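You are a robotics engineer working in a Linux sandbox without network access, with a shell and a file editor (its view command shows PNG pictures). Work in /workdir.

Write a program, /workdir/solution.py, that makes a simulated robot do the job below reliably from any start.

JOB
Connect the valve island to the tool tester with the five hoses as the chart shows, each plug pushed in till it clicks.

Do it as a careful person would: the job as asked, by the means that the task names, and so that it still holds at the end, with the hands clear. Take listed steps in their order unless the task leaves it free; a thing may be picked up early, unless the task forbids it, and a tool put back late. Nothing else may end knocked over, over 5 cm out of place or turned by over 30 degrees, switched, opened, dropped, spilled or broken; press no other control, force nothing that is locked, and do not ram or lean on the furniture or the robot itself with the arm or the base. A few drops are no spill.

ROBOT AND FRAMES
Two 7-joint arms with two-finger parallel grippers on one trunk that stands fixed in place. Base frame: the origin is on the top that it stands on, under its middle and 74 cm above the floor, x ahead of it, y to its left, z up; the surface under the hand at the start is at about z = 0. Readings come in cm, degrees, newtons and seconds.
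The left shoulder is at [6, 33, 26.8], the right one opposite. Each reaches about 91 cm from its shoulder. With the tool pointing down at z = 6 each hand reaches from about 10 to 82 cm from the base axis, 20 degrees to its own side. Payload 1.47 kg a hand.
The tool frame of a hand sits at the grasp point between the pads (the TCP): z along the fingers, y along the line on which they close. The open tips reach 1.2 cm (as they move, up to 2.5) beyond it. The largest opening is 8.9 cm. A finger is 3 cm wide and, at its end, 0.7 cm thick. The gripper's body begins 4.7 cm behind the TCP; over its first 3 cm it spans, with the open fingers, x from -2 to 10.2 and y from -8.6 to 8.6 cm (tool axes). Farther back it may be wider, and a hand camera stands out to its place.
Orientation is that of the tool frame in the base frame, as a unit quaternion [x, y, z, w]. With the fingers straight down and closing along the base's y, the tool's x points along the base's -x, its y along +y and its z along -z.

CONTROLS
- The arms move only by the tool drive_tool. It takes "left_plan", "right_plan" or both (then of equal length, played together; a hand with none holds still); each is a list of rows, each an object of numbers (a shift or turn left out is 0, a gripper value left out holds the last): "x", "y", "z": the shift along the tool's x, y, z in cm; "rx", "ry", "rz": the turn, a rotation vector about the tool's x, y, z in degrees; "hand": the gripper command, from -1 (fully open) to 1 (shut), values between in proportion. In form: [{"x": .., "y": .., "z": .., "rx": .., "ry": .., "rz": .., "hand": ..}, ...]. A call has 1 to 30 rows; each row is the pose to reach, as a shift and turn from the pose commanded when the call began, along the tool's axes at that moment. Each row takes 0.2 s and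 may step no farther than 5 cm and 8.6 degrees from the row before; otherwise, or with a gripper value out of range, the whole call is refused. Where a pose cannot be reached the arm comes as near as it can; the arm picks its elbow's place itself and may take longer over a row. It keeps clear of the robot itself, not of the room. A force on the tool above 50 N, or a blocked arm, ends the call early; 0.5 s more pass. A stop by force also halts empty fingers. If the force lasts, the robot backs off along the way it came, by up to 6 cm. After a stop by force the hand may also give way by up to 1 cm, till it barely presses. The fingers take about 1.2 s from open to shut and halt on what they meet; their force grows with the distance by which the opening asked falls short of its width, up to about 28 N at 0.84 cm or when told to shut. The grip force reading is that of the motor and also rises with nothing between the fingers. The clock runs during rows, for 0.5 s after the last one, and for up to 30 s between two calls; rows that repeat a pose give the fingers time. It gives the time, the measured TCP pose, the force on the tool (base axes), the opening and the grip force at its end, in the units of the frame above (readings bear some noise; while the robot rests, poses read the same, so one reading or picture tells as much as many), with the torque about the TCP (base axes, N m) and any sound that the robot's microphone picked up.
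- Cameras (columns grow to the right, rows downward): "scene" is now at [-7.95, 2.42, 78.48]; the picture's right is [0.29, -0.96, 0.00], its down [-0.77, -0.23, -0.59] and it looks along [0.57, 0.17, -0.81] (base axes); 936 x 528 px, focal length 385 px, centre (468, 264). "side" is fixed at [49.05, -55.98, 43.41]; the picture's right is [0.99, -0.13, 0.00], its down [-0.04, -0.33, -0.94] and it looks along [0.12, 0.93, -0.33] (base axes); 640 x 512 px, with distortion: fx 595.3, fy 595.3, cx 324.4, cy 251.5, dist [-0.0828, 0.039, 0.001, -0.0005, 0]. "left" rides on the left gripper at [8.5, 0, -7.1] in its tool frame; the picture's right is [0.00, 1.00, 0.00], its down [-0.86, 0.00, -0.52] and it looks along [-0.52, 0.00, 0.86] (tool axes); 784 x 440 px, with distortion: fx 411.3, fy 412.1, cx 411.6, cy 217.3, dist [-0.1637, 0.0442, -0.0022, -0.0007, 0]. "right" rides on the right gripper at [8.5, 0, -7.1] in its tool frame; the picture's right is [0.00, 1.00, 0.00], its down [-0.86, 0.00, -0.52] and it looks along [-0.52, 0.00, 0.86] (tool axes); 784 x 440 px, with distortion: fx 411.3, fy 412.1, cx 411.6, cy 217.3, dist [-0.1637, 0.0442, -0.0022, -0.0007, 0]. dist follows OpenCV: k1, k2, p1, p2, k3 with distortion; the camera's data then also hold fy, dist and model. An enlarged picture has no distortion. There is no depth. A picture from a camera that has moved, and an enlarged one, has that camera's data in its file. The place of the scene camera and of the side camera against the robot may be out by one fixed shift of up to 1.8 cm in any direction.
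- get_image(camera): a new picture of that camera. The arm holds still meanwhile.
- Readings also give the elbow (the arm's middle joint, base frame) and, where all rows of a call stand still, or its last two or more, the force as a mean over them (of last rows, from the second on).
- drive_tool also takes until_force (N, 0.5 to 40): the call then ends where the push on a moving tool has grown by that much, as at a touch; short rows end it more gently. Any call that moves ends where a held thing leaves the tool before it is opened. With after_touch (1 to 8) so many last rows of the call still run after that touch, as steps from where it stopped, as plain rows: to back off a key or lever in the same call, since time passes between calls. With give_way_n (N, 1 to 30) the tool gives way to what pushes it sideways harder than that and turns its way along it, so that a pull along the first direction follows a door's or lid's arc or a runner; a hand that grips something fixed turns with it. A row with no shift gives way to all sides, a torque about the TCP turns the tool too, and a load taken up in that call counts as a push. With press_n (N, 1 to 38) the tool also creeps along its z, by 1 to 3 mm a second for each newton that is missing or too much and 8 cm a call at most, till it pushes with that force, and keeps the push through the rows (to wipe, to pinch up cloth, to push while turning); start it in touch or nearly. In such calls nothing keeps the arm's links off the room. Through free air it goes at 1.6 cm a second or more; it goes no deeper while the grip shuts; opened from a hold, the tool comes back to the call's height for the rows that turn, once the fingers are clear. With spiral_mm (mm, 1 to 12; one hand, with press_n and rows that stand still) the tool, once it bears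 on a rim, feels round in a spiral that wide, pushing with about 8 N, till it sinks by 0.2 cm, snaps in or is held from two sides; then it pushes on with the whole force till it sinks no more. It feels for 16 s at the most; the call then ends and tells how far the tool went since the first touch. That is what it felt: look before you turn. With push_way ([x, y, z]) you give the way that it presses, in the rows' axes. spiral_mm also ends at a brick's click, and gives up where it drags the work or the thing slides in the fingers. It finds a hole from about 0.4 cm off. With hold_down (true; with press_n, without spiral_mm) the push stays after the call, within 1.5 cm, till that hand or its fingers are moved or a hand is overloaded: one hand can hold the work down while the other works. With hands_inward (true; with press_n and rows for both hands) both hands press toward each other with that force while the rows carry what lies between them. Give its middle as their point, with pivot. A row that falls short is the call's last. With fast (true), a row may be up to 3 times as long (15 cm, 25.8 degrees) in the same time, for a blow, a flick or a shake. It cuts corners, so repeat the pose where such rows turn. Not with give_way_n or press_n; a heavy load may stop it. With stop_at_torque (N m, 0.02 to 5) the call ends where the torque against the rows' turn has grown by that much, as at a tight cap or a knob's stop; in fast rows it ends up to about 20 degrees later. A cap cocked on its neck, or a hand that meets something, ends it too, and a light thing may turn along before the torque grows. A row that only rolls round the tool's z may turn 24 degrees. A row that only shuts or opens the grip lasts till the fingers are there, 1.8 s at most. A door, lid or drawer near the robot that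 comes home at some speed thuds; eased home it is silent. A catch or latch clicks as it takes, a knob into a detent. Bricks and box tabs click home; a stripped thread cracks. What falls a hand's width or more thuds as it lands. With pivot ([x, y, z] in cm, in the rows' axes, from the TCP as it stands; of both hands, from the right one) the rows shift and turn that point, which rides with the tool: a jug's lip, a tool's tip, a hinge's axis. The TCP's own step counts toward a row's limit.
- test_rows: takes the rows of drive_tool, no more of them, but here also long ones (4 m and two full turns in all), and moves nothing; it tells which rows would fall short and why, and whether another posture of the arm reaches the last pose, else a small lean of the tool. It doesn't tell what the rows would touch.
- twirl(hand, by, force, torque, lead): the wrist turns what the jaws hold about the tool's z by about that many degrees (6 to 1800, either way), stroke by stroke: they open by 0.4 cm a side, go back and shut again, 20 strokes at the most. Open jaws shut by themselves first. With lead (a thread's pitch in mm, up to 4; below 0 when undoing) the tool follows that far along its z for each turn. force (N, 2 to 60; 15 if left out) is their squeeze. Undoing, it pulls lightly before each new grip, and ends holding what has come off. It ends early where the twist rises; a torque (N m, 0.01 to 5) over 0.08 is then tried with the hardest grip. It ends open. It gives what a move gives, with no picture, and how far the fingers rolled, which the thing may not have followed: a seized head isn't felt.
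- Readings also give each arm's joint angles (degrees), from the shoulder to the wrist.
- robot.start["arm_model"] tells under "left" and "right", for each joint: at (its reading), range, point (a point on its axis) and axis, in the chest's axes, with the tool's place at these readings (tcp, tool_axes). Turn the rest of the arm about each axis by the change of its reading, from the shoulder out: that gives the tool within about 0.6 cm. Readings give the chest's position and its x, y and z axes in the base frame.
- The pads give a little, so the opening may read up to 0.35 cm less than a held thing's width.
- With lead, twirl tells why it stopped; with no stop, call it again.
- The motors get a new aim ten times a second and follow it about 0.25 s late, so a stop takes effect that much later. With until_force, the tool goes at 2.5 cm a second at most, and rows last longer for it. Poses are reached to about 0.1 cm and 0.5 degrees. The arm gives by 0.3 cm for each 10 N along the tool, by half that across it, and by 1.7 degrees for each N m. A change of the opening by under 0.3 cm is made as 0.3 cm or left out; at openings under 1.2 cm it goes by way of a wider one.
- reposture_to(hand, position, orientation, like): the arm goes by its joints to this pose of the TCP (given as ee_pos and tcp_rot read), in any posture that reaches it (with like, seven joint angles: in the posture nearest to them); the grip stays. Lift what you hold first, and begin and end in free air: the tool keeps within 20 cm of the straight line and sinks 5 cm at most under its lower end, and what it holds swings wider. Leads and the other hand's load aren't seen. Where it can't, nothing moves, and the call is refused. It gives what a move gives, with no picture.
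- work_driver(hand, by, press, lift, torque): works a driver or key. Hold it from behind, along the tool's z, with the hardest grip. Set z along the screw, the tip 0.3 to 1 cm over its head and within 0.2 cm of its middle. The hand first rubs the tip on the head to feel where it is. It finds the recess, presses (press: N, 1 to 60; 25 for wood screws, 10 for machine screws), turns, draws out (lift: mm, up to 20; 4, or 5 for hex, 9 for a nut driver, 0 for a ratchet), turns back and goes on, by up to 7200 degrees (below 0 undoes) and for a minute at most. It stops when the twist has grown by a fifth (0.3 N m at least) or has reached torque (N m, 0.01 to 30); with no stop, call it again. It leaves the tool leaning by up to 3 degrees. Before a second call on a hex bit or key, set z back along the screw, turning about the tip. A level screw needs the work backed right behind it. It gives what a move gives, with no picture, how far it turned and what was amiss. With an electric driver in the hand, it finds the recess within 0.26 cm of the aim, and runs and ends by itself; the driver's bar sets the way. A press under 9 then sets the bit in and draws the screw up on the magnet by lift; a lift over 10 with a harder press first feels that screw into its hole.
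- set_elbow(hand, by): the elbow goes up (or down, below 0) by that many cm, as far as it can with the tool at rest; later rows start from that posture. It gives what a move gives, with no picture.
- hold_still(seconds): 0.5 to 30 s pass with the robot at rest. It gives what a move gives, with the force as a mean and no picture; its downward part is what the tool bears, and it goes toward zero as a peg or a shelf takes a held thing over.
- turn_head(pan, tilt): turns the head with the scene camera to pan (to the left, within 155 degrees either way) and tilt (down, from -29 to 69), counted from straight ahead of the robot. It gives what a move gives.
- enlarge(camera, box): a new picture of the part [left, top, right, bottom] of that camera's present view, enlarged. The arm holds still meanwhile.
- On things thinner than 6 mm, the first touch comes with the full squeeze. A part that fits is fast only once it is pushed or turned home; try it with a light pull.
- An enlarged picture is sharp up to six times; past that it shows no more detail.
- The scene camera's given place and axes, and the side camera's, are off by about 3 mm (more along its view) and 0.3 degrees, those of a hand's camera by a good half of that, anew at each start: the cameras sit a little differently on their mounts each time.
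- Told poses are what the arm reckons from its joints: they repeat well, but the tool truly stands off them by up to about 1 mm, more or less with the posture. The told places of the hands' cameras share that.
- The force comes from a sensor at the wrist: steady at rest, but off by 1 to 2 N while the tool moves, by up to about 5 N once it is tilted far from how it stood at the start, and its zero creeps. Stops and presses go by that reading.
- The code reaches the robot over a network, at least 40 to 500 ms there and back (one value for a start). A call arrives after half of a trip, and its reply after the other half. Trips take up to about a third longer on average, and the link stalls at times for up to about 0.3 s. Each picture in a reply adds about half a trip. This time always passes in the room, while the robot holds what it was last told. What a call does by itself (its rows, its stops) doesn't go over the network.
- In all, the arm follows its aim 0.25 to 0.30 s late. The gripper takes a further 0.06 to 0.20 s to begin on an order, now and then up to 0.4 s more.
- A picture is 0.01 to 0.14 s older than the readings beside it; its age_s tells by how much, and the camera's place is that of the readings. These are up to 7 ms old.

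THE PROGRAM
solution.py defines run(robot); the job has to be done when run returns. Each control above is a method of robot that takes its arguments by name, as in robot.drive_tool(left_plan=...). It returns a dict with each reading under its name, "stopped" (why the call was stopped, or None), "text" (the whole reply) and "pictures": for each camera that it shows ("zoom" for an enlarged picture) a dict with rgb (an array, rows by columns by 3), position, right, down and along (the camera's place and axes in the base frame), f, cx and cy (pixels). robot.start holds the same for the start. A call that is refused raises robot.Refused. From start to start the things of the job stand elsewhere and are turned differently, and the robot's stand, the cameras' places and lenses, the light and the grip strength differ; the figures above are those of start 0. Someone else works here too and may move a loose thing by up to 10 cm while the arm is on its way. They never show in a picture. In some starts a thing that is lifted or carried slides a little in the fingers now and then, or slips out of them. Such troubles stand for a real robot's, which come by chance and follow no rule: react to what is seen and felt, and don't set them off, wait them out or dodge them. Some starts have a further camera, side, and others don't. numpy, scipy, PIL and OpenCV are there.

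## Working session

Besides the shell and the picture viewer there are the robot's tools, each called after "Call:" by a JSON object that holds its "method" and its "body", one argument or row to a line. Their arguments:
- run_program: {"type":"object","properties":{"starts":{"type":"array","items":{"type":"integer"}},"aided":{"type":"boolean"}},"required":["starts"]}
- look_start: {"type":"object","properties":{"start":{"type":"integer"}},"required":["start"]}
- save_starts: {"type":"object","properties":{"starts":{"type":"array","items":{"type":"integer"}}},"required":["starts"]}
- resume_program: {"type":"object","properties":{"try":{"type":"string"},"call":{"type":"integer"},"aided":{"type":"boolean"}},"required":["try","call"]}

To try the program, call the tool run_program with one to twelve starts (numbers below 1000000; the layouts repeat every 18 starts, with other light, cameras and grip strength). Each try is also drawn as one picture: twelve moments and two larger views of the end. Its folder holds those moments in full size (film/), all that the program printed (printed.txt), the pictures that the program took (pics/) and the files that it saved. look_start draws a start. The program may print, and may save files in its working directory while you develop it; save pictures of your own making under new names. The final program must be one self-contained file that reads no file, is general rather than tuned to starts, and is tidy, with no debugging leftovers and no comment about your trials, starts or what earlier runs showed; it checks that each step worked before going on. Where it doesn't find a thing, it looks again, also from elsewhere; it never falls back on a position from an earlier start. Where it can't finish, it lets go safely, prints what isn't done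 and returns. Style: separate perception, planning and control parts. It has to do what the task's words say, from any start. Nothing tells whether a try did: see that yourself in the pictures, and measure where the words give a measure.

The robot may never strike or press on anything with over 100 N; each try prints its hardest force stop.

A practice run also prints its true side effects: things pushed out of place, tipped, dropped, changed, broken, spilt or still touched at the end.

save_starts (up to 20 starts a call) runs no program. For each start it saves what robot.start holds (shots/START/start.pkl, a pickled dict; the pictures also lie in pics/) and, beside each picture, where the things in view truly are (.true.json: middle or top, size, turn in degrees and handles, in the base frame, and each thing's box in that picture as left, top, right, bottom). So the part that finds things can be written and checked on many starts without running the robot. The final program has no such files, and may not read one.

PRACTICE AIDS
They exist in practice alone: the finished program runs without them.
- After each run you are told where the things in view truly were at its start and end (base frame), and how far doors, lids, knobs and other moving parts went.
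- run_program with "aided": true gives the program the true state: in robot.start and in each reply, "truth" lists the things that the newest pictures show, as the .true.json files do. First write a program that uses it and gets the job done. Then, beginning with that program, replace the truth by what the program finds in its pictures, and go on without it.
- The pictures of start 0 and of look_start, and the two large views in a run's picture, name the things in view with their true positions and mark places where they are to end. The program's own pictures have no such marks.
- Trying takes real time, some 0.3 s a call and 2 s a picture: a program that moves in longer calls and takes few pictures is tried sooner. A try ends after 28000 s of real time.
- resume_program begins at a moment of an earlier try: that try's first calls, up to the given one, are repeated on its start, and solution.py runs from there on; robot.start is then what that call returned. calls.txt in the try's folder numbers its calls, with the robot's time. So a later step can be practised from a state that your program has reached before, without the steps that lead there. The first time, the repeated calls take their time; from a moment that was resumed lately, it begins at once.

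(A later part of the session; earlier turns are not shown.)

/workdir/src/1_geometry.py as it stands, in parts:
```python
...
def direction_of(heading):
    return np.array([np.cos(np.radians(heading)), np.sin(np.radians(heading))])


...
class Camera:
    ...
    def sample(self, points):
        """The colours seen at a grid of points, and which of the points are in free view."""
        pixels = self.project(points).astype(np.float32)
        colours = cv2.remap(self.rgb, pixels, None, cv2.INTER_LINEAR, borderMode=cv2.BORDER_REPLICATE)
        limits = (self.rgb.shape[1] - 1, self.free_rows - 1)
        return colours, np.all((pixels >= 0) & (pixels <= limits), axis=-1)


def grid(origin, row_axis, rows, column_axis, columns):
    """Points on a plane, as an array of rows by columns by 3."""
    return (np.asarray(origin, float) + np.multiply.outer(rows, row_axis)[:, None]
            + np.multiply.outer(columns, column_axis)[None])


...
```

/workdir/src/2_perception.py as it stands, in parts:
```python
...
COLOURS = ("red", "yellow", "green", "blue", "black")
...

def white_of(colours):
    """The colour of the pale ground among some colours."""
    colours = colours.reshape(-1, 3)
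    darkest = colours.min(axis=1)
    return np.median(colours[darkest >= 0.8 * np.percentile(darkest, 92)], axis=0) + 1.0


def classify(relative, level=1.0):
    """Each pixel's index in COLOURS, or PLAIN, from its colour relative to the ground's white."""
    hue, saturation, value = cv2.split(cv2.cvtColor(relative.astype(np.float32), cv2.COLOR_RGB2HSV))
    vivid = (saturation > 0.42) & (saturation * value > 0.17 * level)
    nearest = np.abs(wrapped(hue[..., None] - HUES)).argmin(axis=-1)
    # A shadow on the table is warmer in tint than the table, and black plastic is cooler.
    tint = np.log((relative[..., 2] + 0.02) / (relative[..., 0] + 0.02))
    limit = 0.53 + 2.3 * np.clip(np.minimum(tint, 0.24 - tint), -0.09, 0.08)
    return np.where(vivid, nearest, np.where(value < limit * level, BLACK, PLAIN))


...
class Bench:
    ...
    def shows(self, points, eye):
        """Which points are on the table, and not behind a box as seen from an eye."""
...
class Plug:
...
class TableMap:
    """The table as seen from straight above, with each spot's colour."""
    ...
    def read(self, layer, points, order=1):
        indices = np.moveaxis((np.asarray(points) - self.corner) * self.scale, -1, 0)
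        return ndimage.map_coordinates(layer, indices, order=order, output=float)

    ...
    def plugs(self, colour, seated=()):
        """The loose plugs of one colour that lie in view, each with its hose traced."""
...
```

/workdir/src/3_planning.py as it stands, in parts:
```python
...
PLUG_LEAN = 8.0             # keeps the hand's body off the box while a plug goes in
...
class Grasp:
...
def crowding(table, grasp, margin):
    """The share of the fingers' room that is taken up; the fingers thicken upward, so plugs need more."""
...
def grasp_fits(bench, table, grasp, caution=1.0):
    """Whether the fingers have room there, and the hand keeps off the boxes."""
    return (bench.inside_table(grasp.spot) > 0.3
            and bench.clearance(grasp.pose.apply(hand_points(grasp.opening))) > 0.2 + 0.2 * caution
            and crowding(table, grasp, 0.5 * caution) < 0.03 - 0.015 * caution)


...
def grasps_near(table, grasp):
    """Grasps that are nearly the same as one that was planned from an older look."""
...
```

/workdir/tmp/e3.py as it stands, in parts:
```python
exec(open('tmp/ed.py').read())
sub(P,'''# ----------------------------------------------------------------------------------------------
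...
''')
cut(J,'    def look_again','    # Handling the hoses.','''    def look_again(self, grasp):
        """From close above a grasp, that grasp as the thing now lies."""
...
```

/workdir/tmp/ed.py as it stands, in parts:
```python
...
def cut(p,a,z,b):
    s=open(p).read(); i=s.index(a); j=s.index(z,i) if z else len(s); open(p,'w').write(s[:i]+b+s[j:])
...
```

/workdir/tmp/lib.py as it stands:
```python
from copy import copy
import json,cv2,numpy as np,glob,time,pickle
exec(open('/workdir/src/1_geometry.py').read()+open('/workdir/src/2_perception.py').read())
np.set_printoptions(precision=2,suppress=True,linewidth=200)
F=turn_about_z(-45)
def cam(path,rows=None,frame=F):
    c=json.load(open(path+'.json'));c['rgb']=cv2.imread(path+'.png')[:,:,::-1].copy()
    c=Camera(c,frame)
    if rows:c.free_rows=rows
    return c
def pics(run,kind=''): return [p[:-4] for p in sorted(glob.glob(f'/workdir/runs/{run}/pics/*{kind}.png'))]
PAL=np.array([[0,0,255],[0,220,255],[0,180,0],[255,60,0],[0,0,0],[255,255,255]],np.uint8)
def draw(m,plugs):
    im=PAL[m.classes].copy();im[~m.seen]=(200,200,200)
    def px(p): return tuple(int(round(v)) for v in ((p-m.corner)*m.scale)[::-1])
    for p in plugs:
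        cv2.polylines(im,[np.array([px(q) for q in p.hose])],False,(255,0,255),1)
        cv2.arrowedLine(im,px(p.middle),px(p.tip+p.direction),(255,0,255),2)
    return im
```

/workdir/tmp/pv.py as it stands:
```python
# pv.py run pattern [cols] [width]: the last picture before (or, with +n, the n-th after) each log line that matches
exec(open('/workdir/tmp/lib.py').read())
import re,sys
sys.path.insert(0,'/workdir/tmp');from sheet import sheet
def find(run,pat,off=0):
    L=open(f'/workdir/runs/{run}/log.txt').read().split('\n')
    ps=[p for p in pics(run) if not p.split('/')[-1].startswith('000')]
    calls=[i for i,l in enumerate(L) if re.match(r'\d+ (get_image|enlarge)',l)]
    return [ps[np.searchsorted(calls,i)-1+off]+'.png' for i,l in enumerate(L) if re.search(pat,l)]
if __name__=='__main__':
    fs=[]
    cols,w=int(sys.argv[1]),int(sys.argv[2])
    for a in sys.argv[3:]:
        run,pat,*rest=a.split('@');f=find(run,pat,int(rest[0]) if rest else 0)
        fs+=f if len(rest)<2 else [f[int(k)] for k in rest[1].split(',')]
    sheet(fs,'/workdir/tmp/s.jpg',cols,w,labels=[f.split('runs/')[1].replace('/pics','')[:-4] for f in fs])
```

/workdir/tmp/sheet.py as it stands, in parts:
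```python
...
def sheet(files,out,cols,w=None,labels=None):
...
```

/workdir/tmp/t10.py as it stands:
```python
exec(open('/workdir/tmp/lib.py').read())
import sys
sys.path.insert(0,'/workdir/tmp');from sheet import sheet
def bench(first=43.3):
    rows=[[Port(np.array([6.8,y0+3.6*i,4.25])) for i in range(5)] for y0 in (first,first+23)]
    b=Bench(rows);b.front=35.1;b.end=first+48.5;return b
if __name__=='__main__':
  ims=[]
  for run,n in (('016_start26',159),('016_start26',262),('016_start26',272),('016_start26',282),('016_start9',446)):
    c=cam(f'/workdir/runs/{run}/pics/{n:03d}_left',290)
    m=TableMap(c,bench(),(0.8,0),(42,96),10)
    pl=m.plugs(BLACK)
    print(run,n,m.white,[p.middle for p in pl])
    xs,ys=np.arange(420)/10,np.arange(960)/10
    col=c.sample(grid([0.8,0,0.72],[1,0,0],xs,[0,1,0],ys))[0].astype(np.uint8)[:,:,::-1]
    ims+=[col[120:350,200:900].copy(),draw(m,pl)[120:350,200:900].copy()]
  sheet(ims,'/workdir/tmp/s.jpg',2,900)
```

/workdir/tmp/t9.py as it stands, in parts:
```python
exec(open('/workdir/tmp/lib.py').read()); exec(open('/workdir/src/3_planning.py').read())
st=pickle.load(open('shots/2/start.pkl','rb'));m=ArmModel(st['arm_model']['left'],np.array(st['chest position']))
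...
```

View /workdir/tmp/s.jpg

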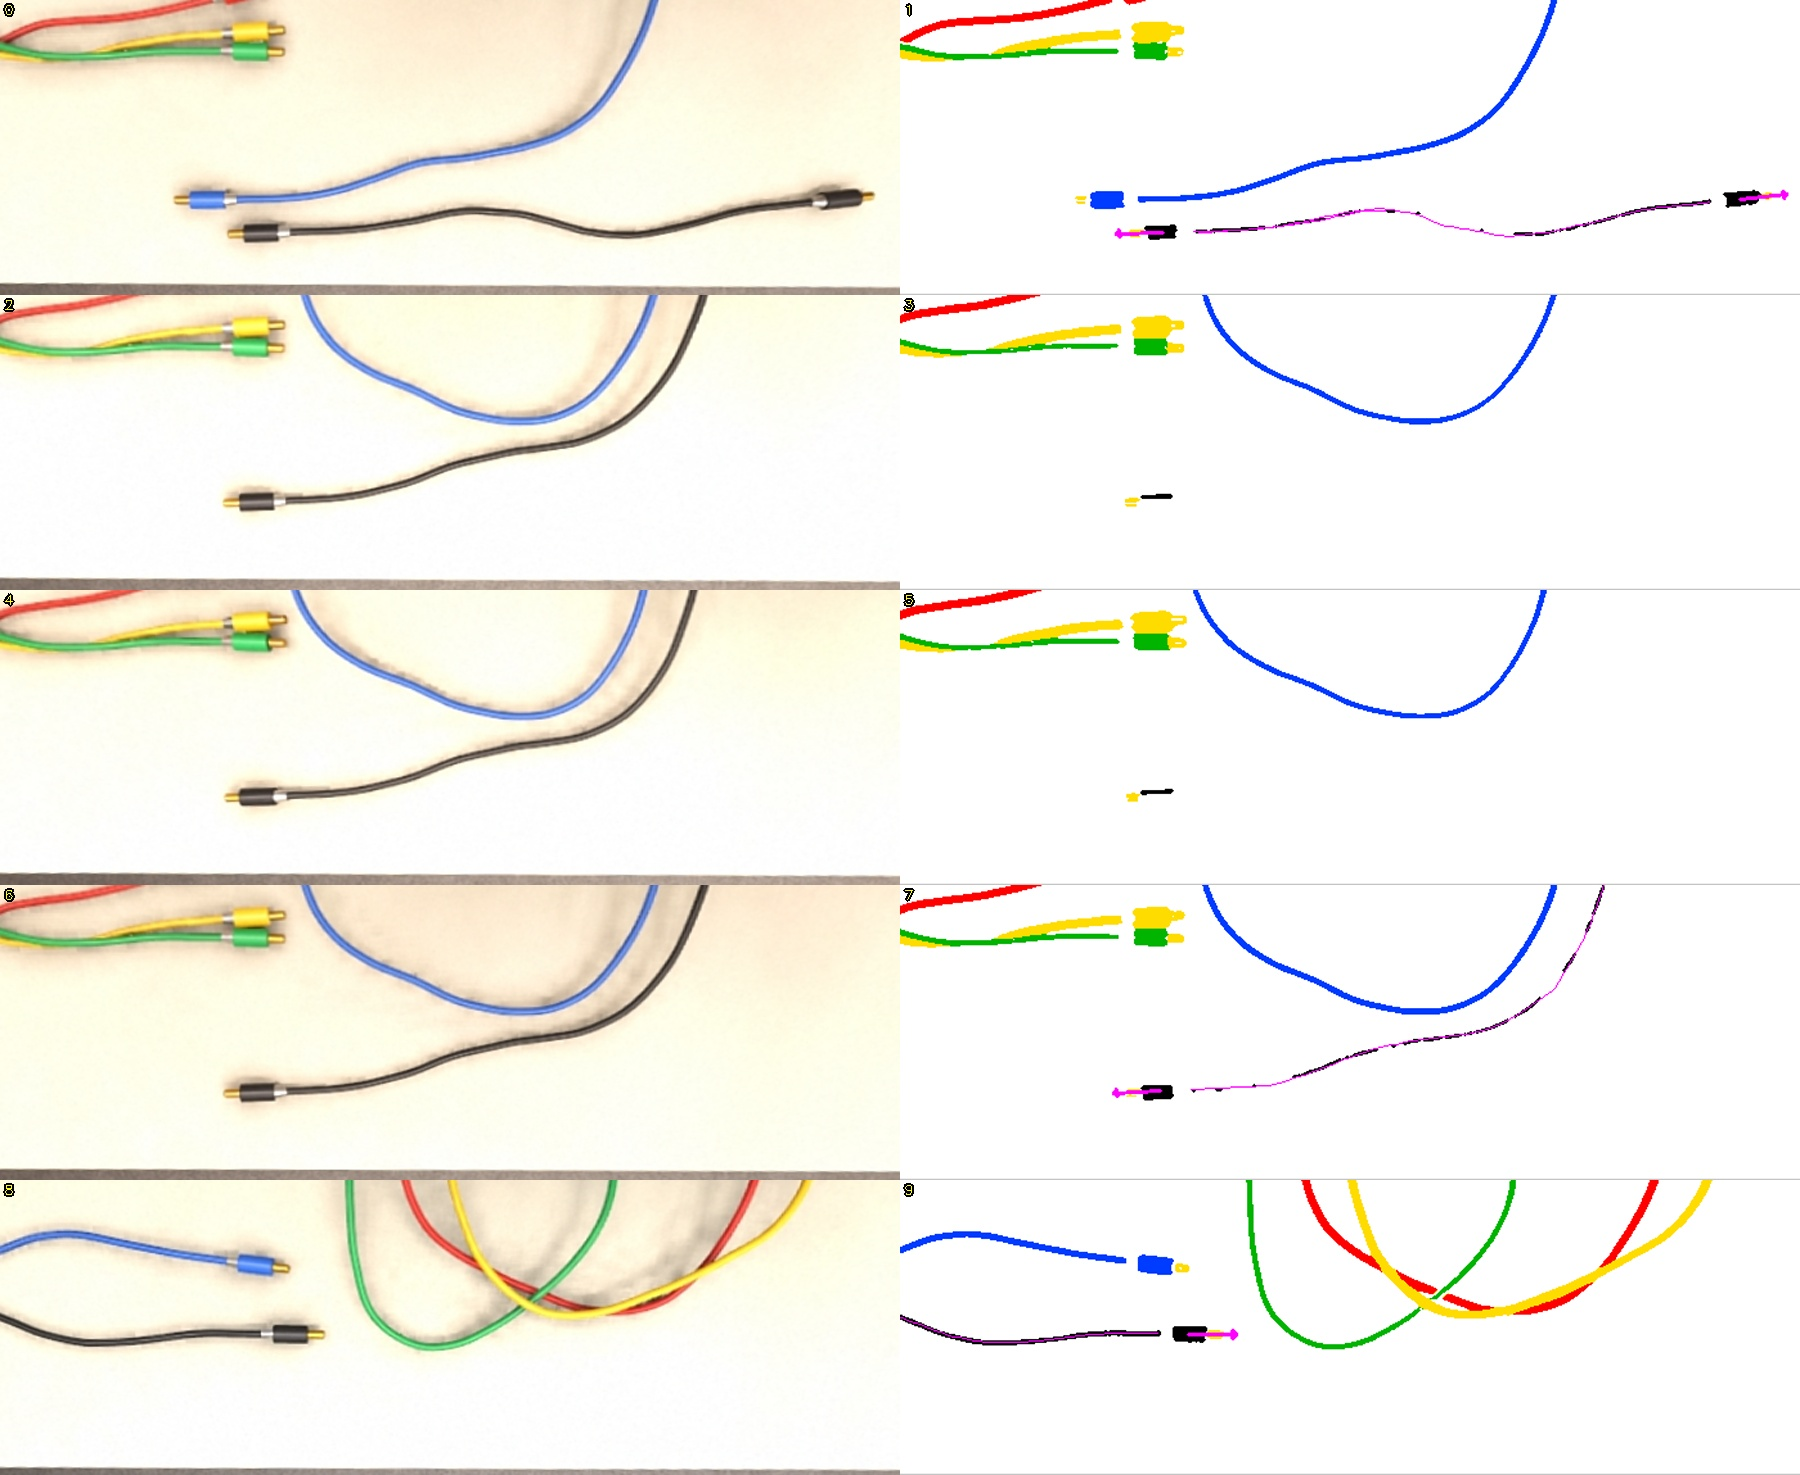

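```bash
cd /workdir && cat tmp/ed.py; cp src/2_perception.py tmp/old_perception.py; python3 - <<'E'
exec(open('tmp/ed.py').read())
cut(P,'def white_of(colours):','def classify(','''def white_of(colours):
    """The colour of the pale ground among some colours; if it is overexposed, its dimmer parts tell the tint."""
    colours = colours.reshape(-1, 3) + 1.0
    darkest = colours.min(axis=1)
    level = np.percentile(darkest, 92)
    white = np.median(colours[darkest >= 0.8 * level], axis=0)
    dimmer = colours[(darkest >= 0.65 * level) & (colours.max(axis=1) < 250)]
    if white.max() < 250 or len(dimmer) < 200:
        return white
    tint = np.median(dimmer, axis=0)
    return tint * (white / tint).max()


''')
E
grep -n -A14 "def white_of" src/2_perception.py; python3 tmp/t10.py
```

```text
def sub(p,a,b):
    s=open(p).read(); assert s.count(a)==1,(p,a,s.count(a)); open(p,'w').write(s.replace(a,b))
def cut(p,a,z,b):
    s=open(p).read(); i=s.index(a); j=s.index(z,i) if z else len(s); open(p,'w').write(s[:i]+b+s[j:])
G,P,L,C,J,D=['/workdir/src/'+n for n in ('1_geometry.py','2_perception.py','3_planning.py','4_control.py','5_job.py','9_dev.py')]
25:def white_of(colours):
26-    """The colour of the pale ground among some colours; if it is overexposed, its dimmer parts tell the tint."""
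27-    colours = colours.reshape(-1, 3) + 1.0
28-    darkest = colours.min(axis=1)
29-    level = np.percentile(darkest, 92)
30-    white = np.median(colours[darkest >= 0.8 * level], axis=0)
31-    dimmer = colours[(darkest >= 0.65 * level) & (colours.max(axis=1) < 250)]
32-    if white.max() < 250 or len(dimmer) < 200:
33-        return white
34-    tint = np.median(dimmer, axis=0)
35-    return tint * (white / tint).max()
36-
37-
38-def classify(relative, level=1.0):
39-    """Each pixel's index in COLOURS, or PLAIN, from its colour relative to the ground's white."""
016_start26 159 [279.78 255.32 223.19] [array([30.9 , 40.35]), array([28.27, 85.37])]
016_start26 262 [302.77 277.2  244.14] [array([28.87, 40.05]), array([ 1.48, 38.43])]
016_start26 272 [300.46 274.43 240.8 ] [array([28.87, 40.13])]
016_start26 282 [279.02 254.96 223.25] [array([28.9 , 40.13]), array([ 1.56, 38.37])]
016_start9 446 [274.47 258.02 230.87] [array([24.78, 42.45]), array([ 4.3 , 39.55])]
```

View /workdir/tmp/s.jpg

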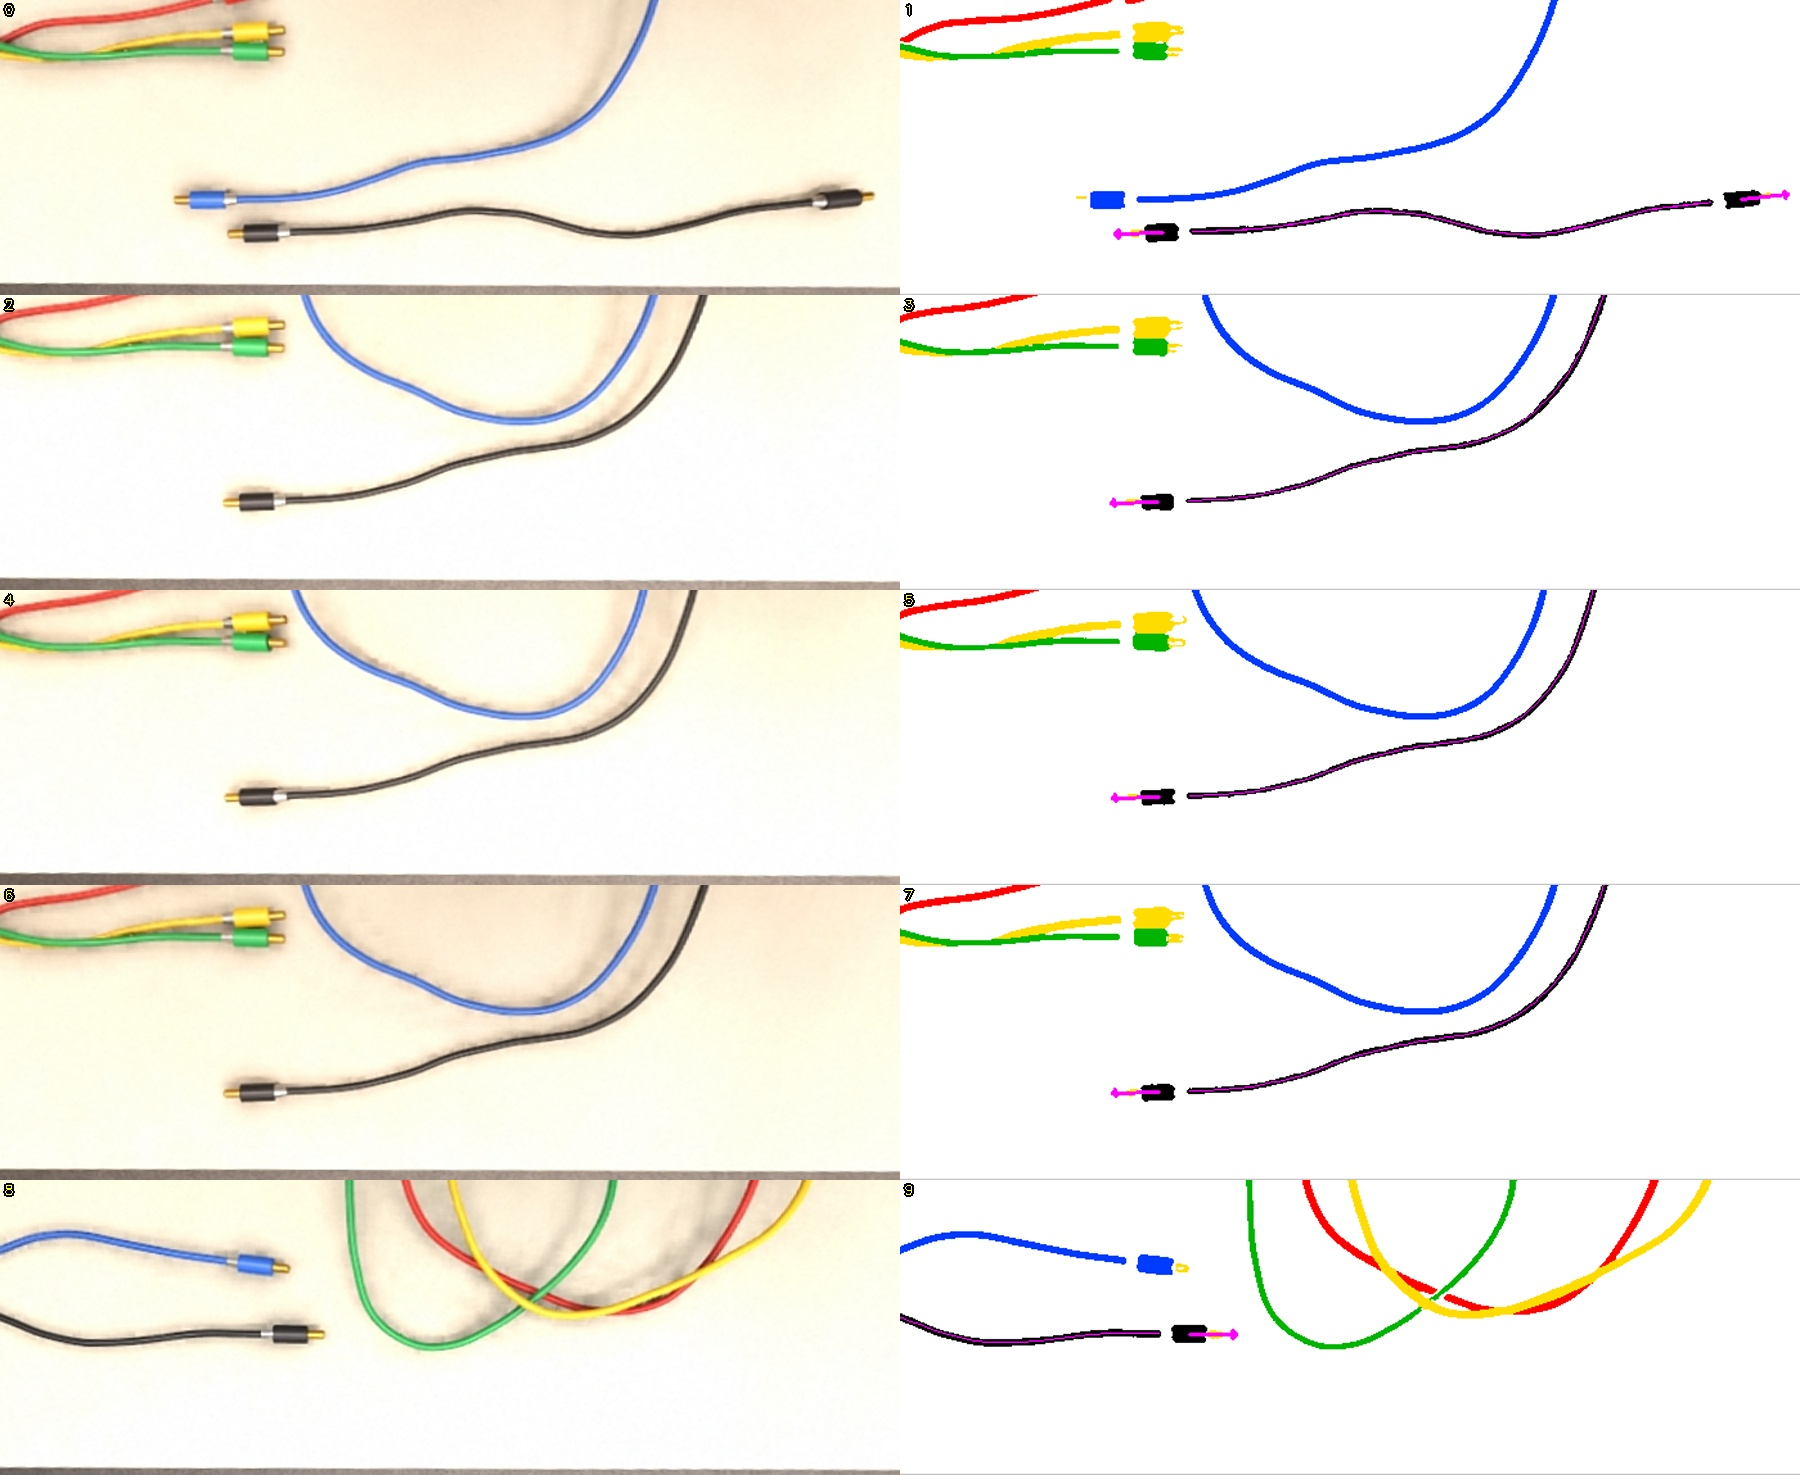

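```bash
cd /workdir && cat > tmp/t11.py <<'E'
# close looks that failed: picture + map
exec(open('/workdir/tmp/t10.py').read().split("if __name__")[0]); exec(open('/workdir/src/3_planning.py').read())
import re
from pv import find
def takes(run):
    L=open(f'/workdir/runs/{run}/log.txt').read().split('\n')
    ps=[p for p in pics(run) if not p.split('/')[-1].startswith('000')]
    calls=[i for i,l in enumerate(L) if re.match(r'\d+ (get_image|enlarge)',l)]
    first=float([l for l in L if l.startswith('   fine')][-1].replace('[',' ').split()[2])
    for i,l in enumerate(L):
        mm=re.match(r'## take (\w+) \[\s*(\S+)\s+(\S+)\s*\] r(\S+) h(\S+) o(\S+) roll(\S+)',l)
        if mm:
            k=np.searchsorted(calls,i)
            if k>=len(calls) or 'look_again' not in L[calls[k]]: continue
            ok=any(x.startswith('   again') for x in L[calls[k]:calls[k]+3])
            yield ps[k],COLOURS.index(mm[1]),np.array([float(mm[2]),float(mm[3])]),[float(v) for v in mm.groups()[3:]],ok,first
def redo(p,col,spot,par,first):
    c=cam(p,255);b=bench(first);m=TableMap(c,b,spot-9,(18,18),22)
    r,h,o,roll=par
    d=-direction_of(h) if r<5 else direction_of(h)
    g=Grasp(Plug(col,spot,d),spot,d,r,o,h,PLUG_LEAN if r==3.5 else 0,roll)
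    near=grasps_near(m,g)
    return c,m,near,[grasp_fits(b,m,x,0.0) for x in near],b
if __name__=='__main__':
  ims=[]
  for run in sys.argv[1:]:
    for p,col,spot,par,ok,first in takes(run):
        if ok: continue
        c,m,near,fits,b=redo(p,col,spot,par,first)
        print(p[14:],COLOURS[col],spot,par,[(x.spot-spot,round(crowding(m,x,0),3)) for x in near],fits,m.white)
        xs=np.arange(396)/22
        colr=c.sample(grid([*(spot-9),0.72],[1,0,0],xs,[0,1,0],xs))[0].astype(np.uint8)[:,:,::-1]
        ims+=[colr.copy(),draw(m,m.plugs(col))]
  sheet(ims[:24],'/workdir/tmp/s.jpg',6,300)
E
python3 tmp/t11.py 016_start1 016_start9 016_start26 016_start10 015_start1 015_start3 015_start5 015_start11 015_start13 015_start18
```

```text
016_start1/pics/582_left red [30.16 31.62] [3.5, -100.0, 2.5, 0.0] [(array([ 0.1 , -0.02]), np.float64(0.062))] [np.False_] [202.1  191.15 168.21]
016_start1/pics/588_left red [30.16 31.62] [3.5, -100.0, 2.5, 0.0] [(array([0.08, 0.01]), np.float64(0.062))] [np.False_] [217.77 205.94 181.12]
016_start9/pics/516_left black [24.72 43.61] [3.5, -94.0, 2.5, 0.0] [(array([-0.26,  0.  ]), np.float64(0.0))] [np.True_] [297.31 278.02 247.55]
016_start9/pics/522_left black [24.62 43.57] [3.5, -94.0, 2.5, 0.0] [(array([-0.2 ,  0.01]), np.float64(0.0))] [np.True_] [303.48 283.78 252.7 ]
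016_start26/pics/277_left black [22.66 68.95] [21.9, -57.0, 1.7, 0.0] [(array([-0.39, -0.06]), np.float64(0.0)), (array([-1.17,  0.84]), np.float64(0.0)), (array([ 0.29, -1.06]), np.float64(0.0)), (array([-1.99,  1.61]), np.float64(0.0)), (array([ 0.85, -2.09]), np.float64(0.0))] [np.True_, np.True_, np.True_, np.True_, np.True_] [309.26 279.49 244.  ]
016_start10/pics/147_left yellow [21.29 53.05] [6.6, 79.0, 1.7, 0.0] [(array([-0.17,  0.23]), np.float64(0.257)), (array([-0.38, -0.83]), np.float64(0.302))] [np.False_, np.False_] [287.99 260.64 215.  ]
015_start1/pics/651_left yellow [14.93 35.74] [6.7, 93.0, 1.7, 0.0] [(array([-0.35, -0.61]), np.float64(0.076)), (array([-0.34, -1.43]), np.float64(0.083)), (array([-0.28, -2.64]), np.float64(0.094))] [np.False_, np.False_, np.False_] [227.01 216.37 194.44]
015_start1/pics/658_left yellow [15.28 31.78] [10.7, 97.0, 1.7, 0.0] [(array([-0.52, -0.23]), np.float64(0.049)), (array([-0.37, -1.45]), np.float64(0.014)), (array([-0.63,  1.  ]), np.float64(0.097)), (array([-0.18, -2.68]), np.float64(0.0)), (array([-0.69,  2.24]), np.float64(0.087))] [np.False_, np.True_, np.False_, np.True_, np.False_] [224.97 214.56 192.77]
015_start1/pics/664_left yellow [15.26 31.75] [10.7, 97.0, 1.7, 0.0] [(array([-0.49, -0.22]), np.float64(0.049)), (array([-0.34, -1.43]), np.float64(0.017)), (array([-0.59,  1.01]), np.float64(0.09)), (array([-0.14, -2.68]), np.float64(0.0)), (array([-0.66,  2.26]), np.float64(0.09))] [np.False_, np.True_, np.False_, np.True_, np.False_] [230.05 219.41 197.08]
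015_start3/pics/079_left yellow [ 8.87 35.31] [10.7, 89.0, 1.7, 0.0] [(array([-0.34, -0.19]), np.float64(0.0)), (array([-0.4 , -1.39]), np.float64(0.0)), (array([-0.33,  1.01]), np.float64(0.0)), (array([-0.5 , -2.61]), np.float64(0.0)), (array([-0.38,  2.23]), np.float64(0.0))] [np.True_, np.True_, np.False_, np.True_, np.False_] [186.05 174.97 154.28]
015_start3/pics/087_left yellow [ 8.87 35.32] [10.7, 88.0, 1.7, 0.0] [(array([-0.32, -0.19]), np.float64(0.0)), (array([-0.38, -1.41]), np.float64(0.0)), (array([-0.32,  1.02]), np.float64(0.0)), (array([-0.48, -2.63]), np.float64(0.0)), (array([-0.37,  2.24]), np.float64(0.0))] [np.True_, np.True_, np.False_, np.True_, np.False_] [208.39 195.97 172.98]
015_start3/pics/094_left yellow [ 8.89 36.63] [39.5, -89.0, 1.7, 0.0] [(array([-0.53,  0.2 ]), np.float64(0.0)), (array([-0.58,  1.36]), np.float64(0.0)), (array([-0.49, -1.03]), np.float64(0.0)), (array([-0.65,  2.59]), np.float64(0.0)), (array([-0.52, -2.27]), np.float64(0.0))] [np.False_, np.False_, np.True_, np.False_, np.True_] [198.64 186.81 165.04]
015_start3/pics/273_left green [11.82 13.04] [2.7, -96.0, 2.3, -0.0] [] [] [188.26 177.45 156.54]
015_start3/pics/281_left green [11.75 12.93] [2.7, -97.0, 2.3, -0.0] [] [] [206.75 194.87 172.1 ]
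015_start3/pics/342_left yellow [21.08 50.18] [10.7, 87.0, 1.7, 0.0] [(array([-0.05, -0.21]), np.float64(0.031)), (array([-0.24, -1.5 ]), np.float64(0.17)), (array([0.01, 1.05]), np.float64(0.0)), (array([-0.  ,  2.29]), np.float64(0.0))] [np.False_, np.False_, np.True_, np.True_] [205.77 194.88 172.86]
015_start3/pics/348_left yellow [21.15 50.16] [10.6, 87.0, 1.7, 0.0] [(array([-0.09, -0.2 ]), np.float64(0.052)), (array([-0.29, -1.52]), np.float64(0.219)), (array([-0.04,  1.06]), np.float64(0.0)), (array([-0.04,  2.29]), np.float64(0.0))] [np.False_, np.False_, np.True_, np.True_] [224.98 213.11 189.2 ]
015_start13/pics/096_left green [13.17 35.6 ] [9.1, 96.0, 1.7, 0.0] [(array([-0.14, -0.21]), np.float64(0.038)), (array([-0.02, -1.45]), np.float64(0.01)), (array([-0.29,  1.  ]), np.float64(0.066)), (array([ 0.08, -2.67]), np.float64(0.0)), (array([-0.47,  2.21]), np.float64(0.184))] [np.False_, np.True_, np.False_, np.True_, np.False_] [217.9  212.58 195.9 ]
015_start13/pics/104_left green [13.18 35.5 ] [9.1, 95.0, 1.7, 0.0] [(array([-0.12, -0.21]), np.float64(0.038)), (array([-0.  , -1.41]), np.float64(0.01)), (array([-0.26,  0.98]), np.float64(0.052)), (array([ 0.1 , -2.62]), np.float64(0.014)), (array([-0.45,  2.23]), np.float64(0.174))] [np.False_, np.True_, np.False_, np.True_, np.False_] [201.9  196.88 181.16]
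015_start13/pics/273_left red [25.52 48.73] [10.7, 102.0, 1.7, 0.0] [(array([ 0.15, -0.18]), np.float64(0.038)), (array([ 0.4 , -1.46]), np.float64(0.208)), (array([-0.13,  1.05]), np.float64(0.0)), (array([ 0.63, -2.72]), np.float64(0.358)), (array([-0.47,  2.23]), np.float64(0.0))] [np.False_, np.False_, np.True_, np.False_, np.True_] [221.88 216.67 201.98]
015_start13/pics/463_left blue [10.81 38.63] [3.5, -89.0, 2.5, 0.0] [(array([-0.06,  0.43]), np.float64(0.0))] [np.False_] [238.94 233.63 217.41]
015_start13/pics/470_left blue [10.88 38.62] [3.5, -89.0, 2.5, 0.0] [(array([-0.16,  0.41]), np.float64(0.0))] [np.False_] [223.5  218.52 203.29]
015_start18/pics/130_left yellow [22.51  9.81] [3.5, -86.0, 2.5, 0.0] [] [] [221.13 204.86 184.47]
```

View /workdir/tmp/s.jpg

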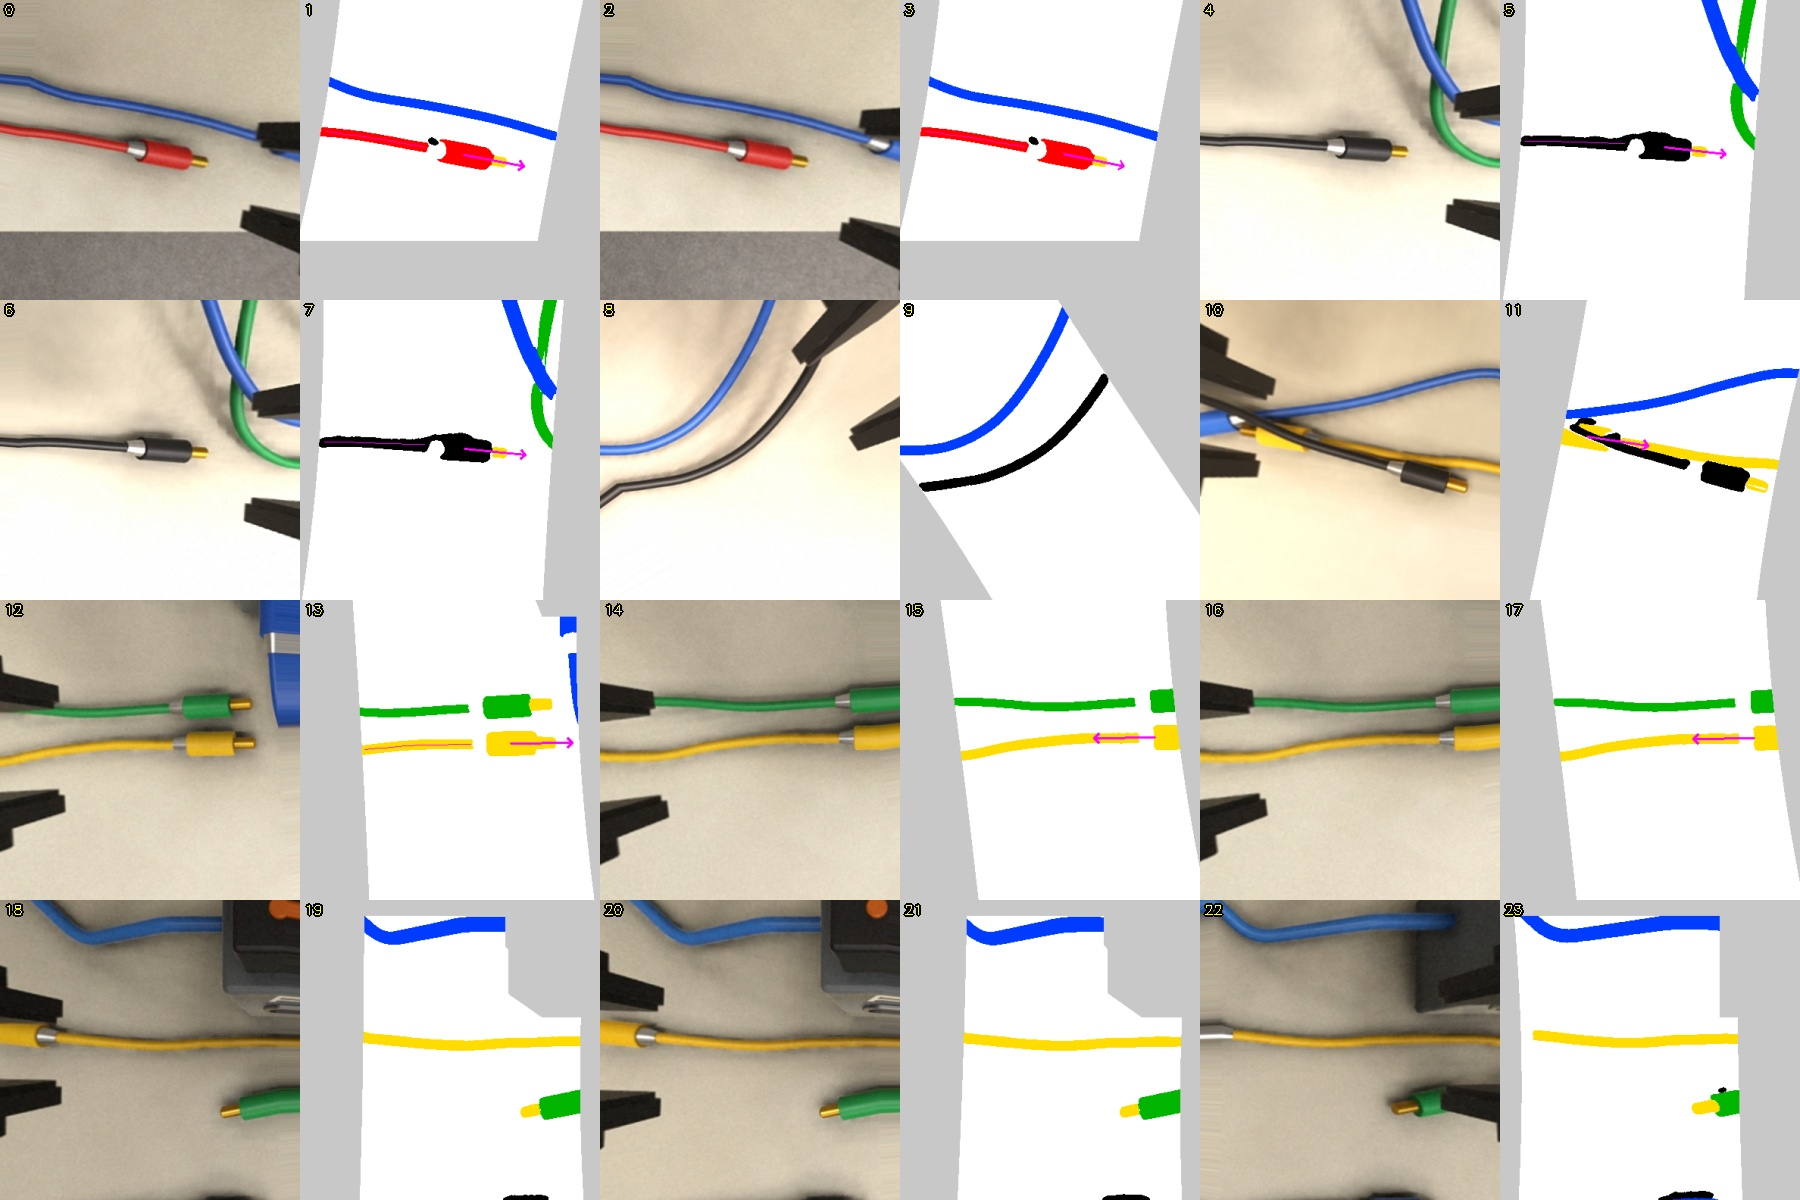

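```bash
cd /workdir && cat > tmp/t12.py <<'E'
exec(open('/workdir/tmp/t11.py').read().split("if __name__=='__main__':\n  ims")[0])
def variants(colours):
    colours = colours.reshape(-1, 3) + 1.0
    darkest = colours.min(axis=1); level = np.percentile(darkest, 92)
    white = np.median(colours[darkest >= 0.8 * level], axis=0)
    out=[white.max(),np.log(white[0]/white[2])]
    for lo in (0.65,0.75):
        dimmer = colours[(darkest >= lo * level) & (colours.max(axis=1) < 250)]
        t=np.median(dimmer, axis=0) if len(dimmer)>200 else np.full(3,np.nan)
        out.append(np.log(t[0]/t[2]))
    un=colours[(colours.max(axis=1) < 250)&(darkest>0.5*level)]
    top=un[un.min(axis=1)>=np.percentile(un.min(axis=1),90)];t=np.median(top,axis=0)
    return out+[np.log(t[0]/t[2])]
for run in sys.argv[1:]:
    R=[]
    for p,col,spot,par,ok,first in takes(run):
        c=cam(p,255);xs=np.arange(90)/5
        pts=grid([*(spot-9),0.72],[1,0,0],xs,[0,1,0],xs);colr,seen=c.sample(pts);seen&=bench(first).shows(pts,c.position)
        R.append(variants(colr[seen]))
    R=np.array(R);R=R[np.argsort(R[:,0])]
    print(run);print(R[np.linspace(0,len(R)-1,7).astype(int)].T)
E
python3 tmp/t12.py 016_start26 016_start9 016_start10
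```

```text
016_start26
[[247.61 254.22 255.19 255.52 255.61 255.74 255.77]
 [  0.18   0.19   0.13   0.09   0.13   0.14   0.02]
 [  0.23   0.22   0.23   0.23   0.24   0.23   0.25]
 [  0.22   0.22   0.23   0.23   0.23   0.23   0.23]
 [  0.18   0.2    0.21   0.21   0.22   0.22   0.23]]
016_start9
[[233.21 248.42 254.   254.82 255.31 255.39 255.61]
 [  0.18   0.16   0.14   0.14   0.08   0.07   0.03]
 [  0.18   0.19   0.19   0.18   0.19   0.18   0.18]
 [  0.18   0.18   0.18   0.18   0.18   0.18   0.18]
 [  0.17   0.16   0.16   0.17   0.18   0.17   0.18]]
016_start10
[[233.05 246.53 251.42 255.34 255.51 255.66 255.91]
 [  0.26   0.27   0.24   0.23   0.19   0.17   0.12]
 [  0.28   0.31   0.28   0.3    0.29   0.29   0.29]
 [  0.28   0.3    0.28   0.3    0.29   0.28   0.28]
 [  0.23   0.27   0.25   0.25   0.27   0.27   0.28]]
```

```bash
cd /workdir && python3 - <<'E'
exec(open('tmp/ed.py').read())
cut(P,'def white_of(colours):','def classify(','''def white_of(colours):
    """The colour of the pale ground among some colours; if it is overexposed, its dimmer parts tell the tint."""
    colours = colours.reshape(-1, 3) + 1.0
    darkest = colours.min(axis=1)
    level = np.percentile(darkest, 92)
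    white = np.median(colours[darkest >= 0.8 * level], axis=0)
    dimmer = (darkest > 0.5 * level) & (colours.max(axis=1) < 250)
    if white.max() < 250 or dimmer.sum() < 200:
        return white
    tint = np.median(colours[dimmer & (darkest >= np.percentile(darkest[dimmer], 90))], axis=0)
    return tint * (white / tint).max()


''')
E
python3 tmp/t10.py; cp tmp/s.jpg tmp/s1.jpg; python3 tmp/t11.py 016_start9 016_start26 016_start10 | cut -c1-200; python3 - <<'E'
import cv2,numpy as np
a=cv2.imread('/workdir/tmp/s1.jpg');b=cv2.imread('/workdir/tmp/s.jpg')
cv2.imwrite('/workdir/tmp/s.jpg',cv2.resize(np.vstack([a[295:885],b]),None,fx=.75,fy=.75))
E
```

```text
016_start26 159 [272.81 252.33 223.19] [array([30.9 , 40.33]), array([28.27, 85.35])]
016_start26 262 [275.5  262.3  244.14] []
016_start26 272 [285.25 265.76 240.8 ] [array([28.86, 40.15])]
016_start26 282 [273.12 252.55 223.25] [array([28.93, 40.15]), array([ 1.45, 38.34])]
016_start9 446 [272.87 257.64 230.88] [array([24.78, 42.45])]
016_start9/pics/516_left black [24.72 43.61] [3.5, -94.0, 2.5, 0.0] [(array([-0.24,  0.  ]), np.float64(0.0))] [np.True_] [295.39 277.58 247.55]
016_start9/pics/522_left black [24.62 43.57] [3.5, -94.0, 2.5, 0.0] [(array([-0.17,  0.01]), np.float64(0.0))] [np.True_] [302.29 283.59 252.7 ]
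016_start26/pics/277_left black [22.66 68.95] [21.9, -57.0, 1.7, 0.0] [(array([-0.38, -0.07]), np.float64(0.0)), (array([-1.17,  0.83]), np.float64(0.0)), (array([ 0.3 , -1.05]), np.float64(0.0)), (ar
016_start10/pics/147_left yellow [21.29 53.05] [6.6, 79.0, 1.7, 0.0] [(array([-0.17,  0.24]), np.float64(0.247)), (array([-0.38, -0.83]), np.float64(0.299))] [np.False_, np.False_] [281.54 257.13 215.
```

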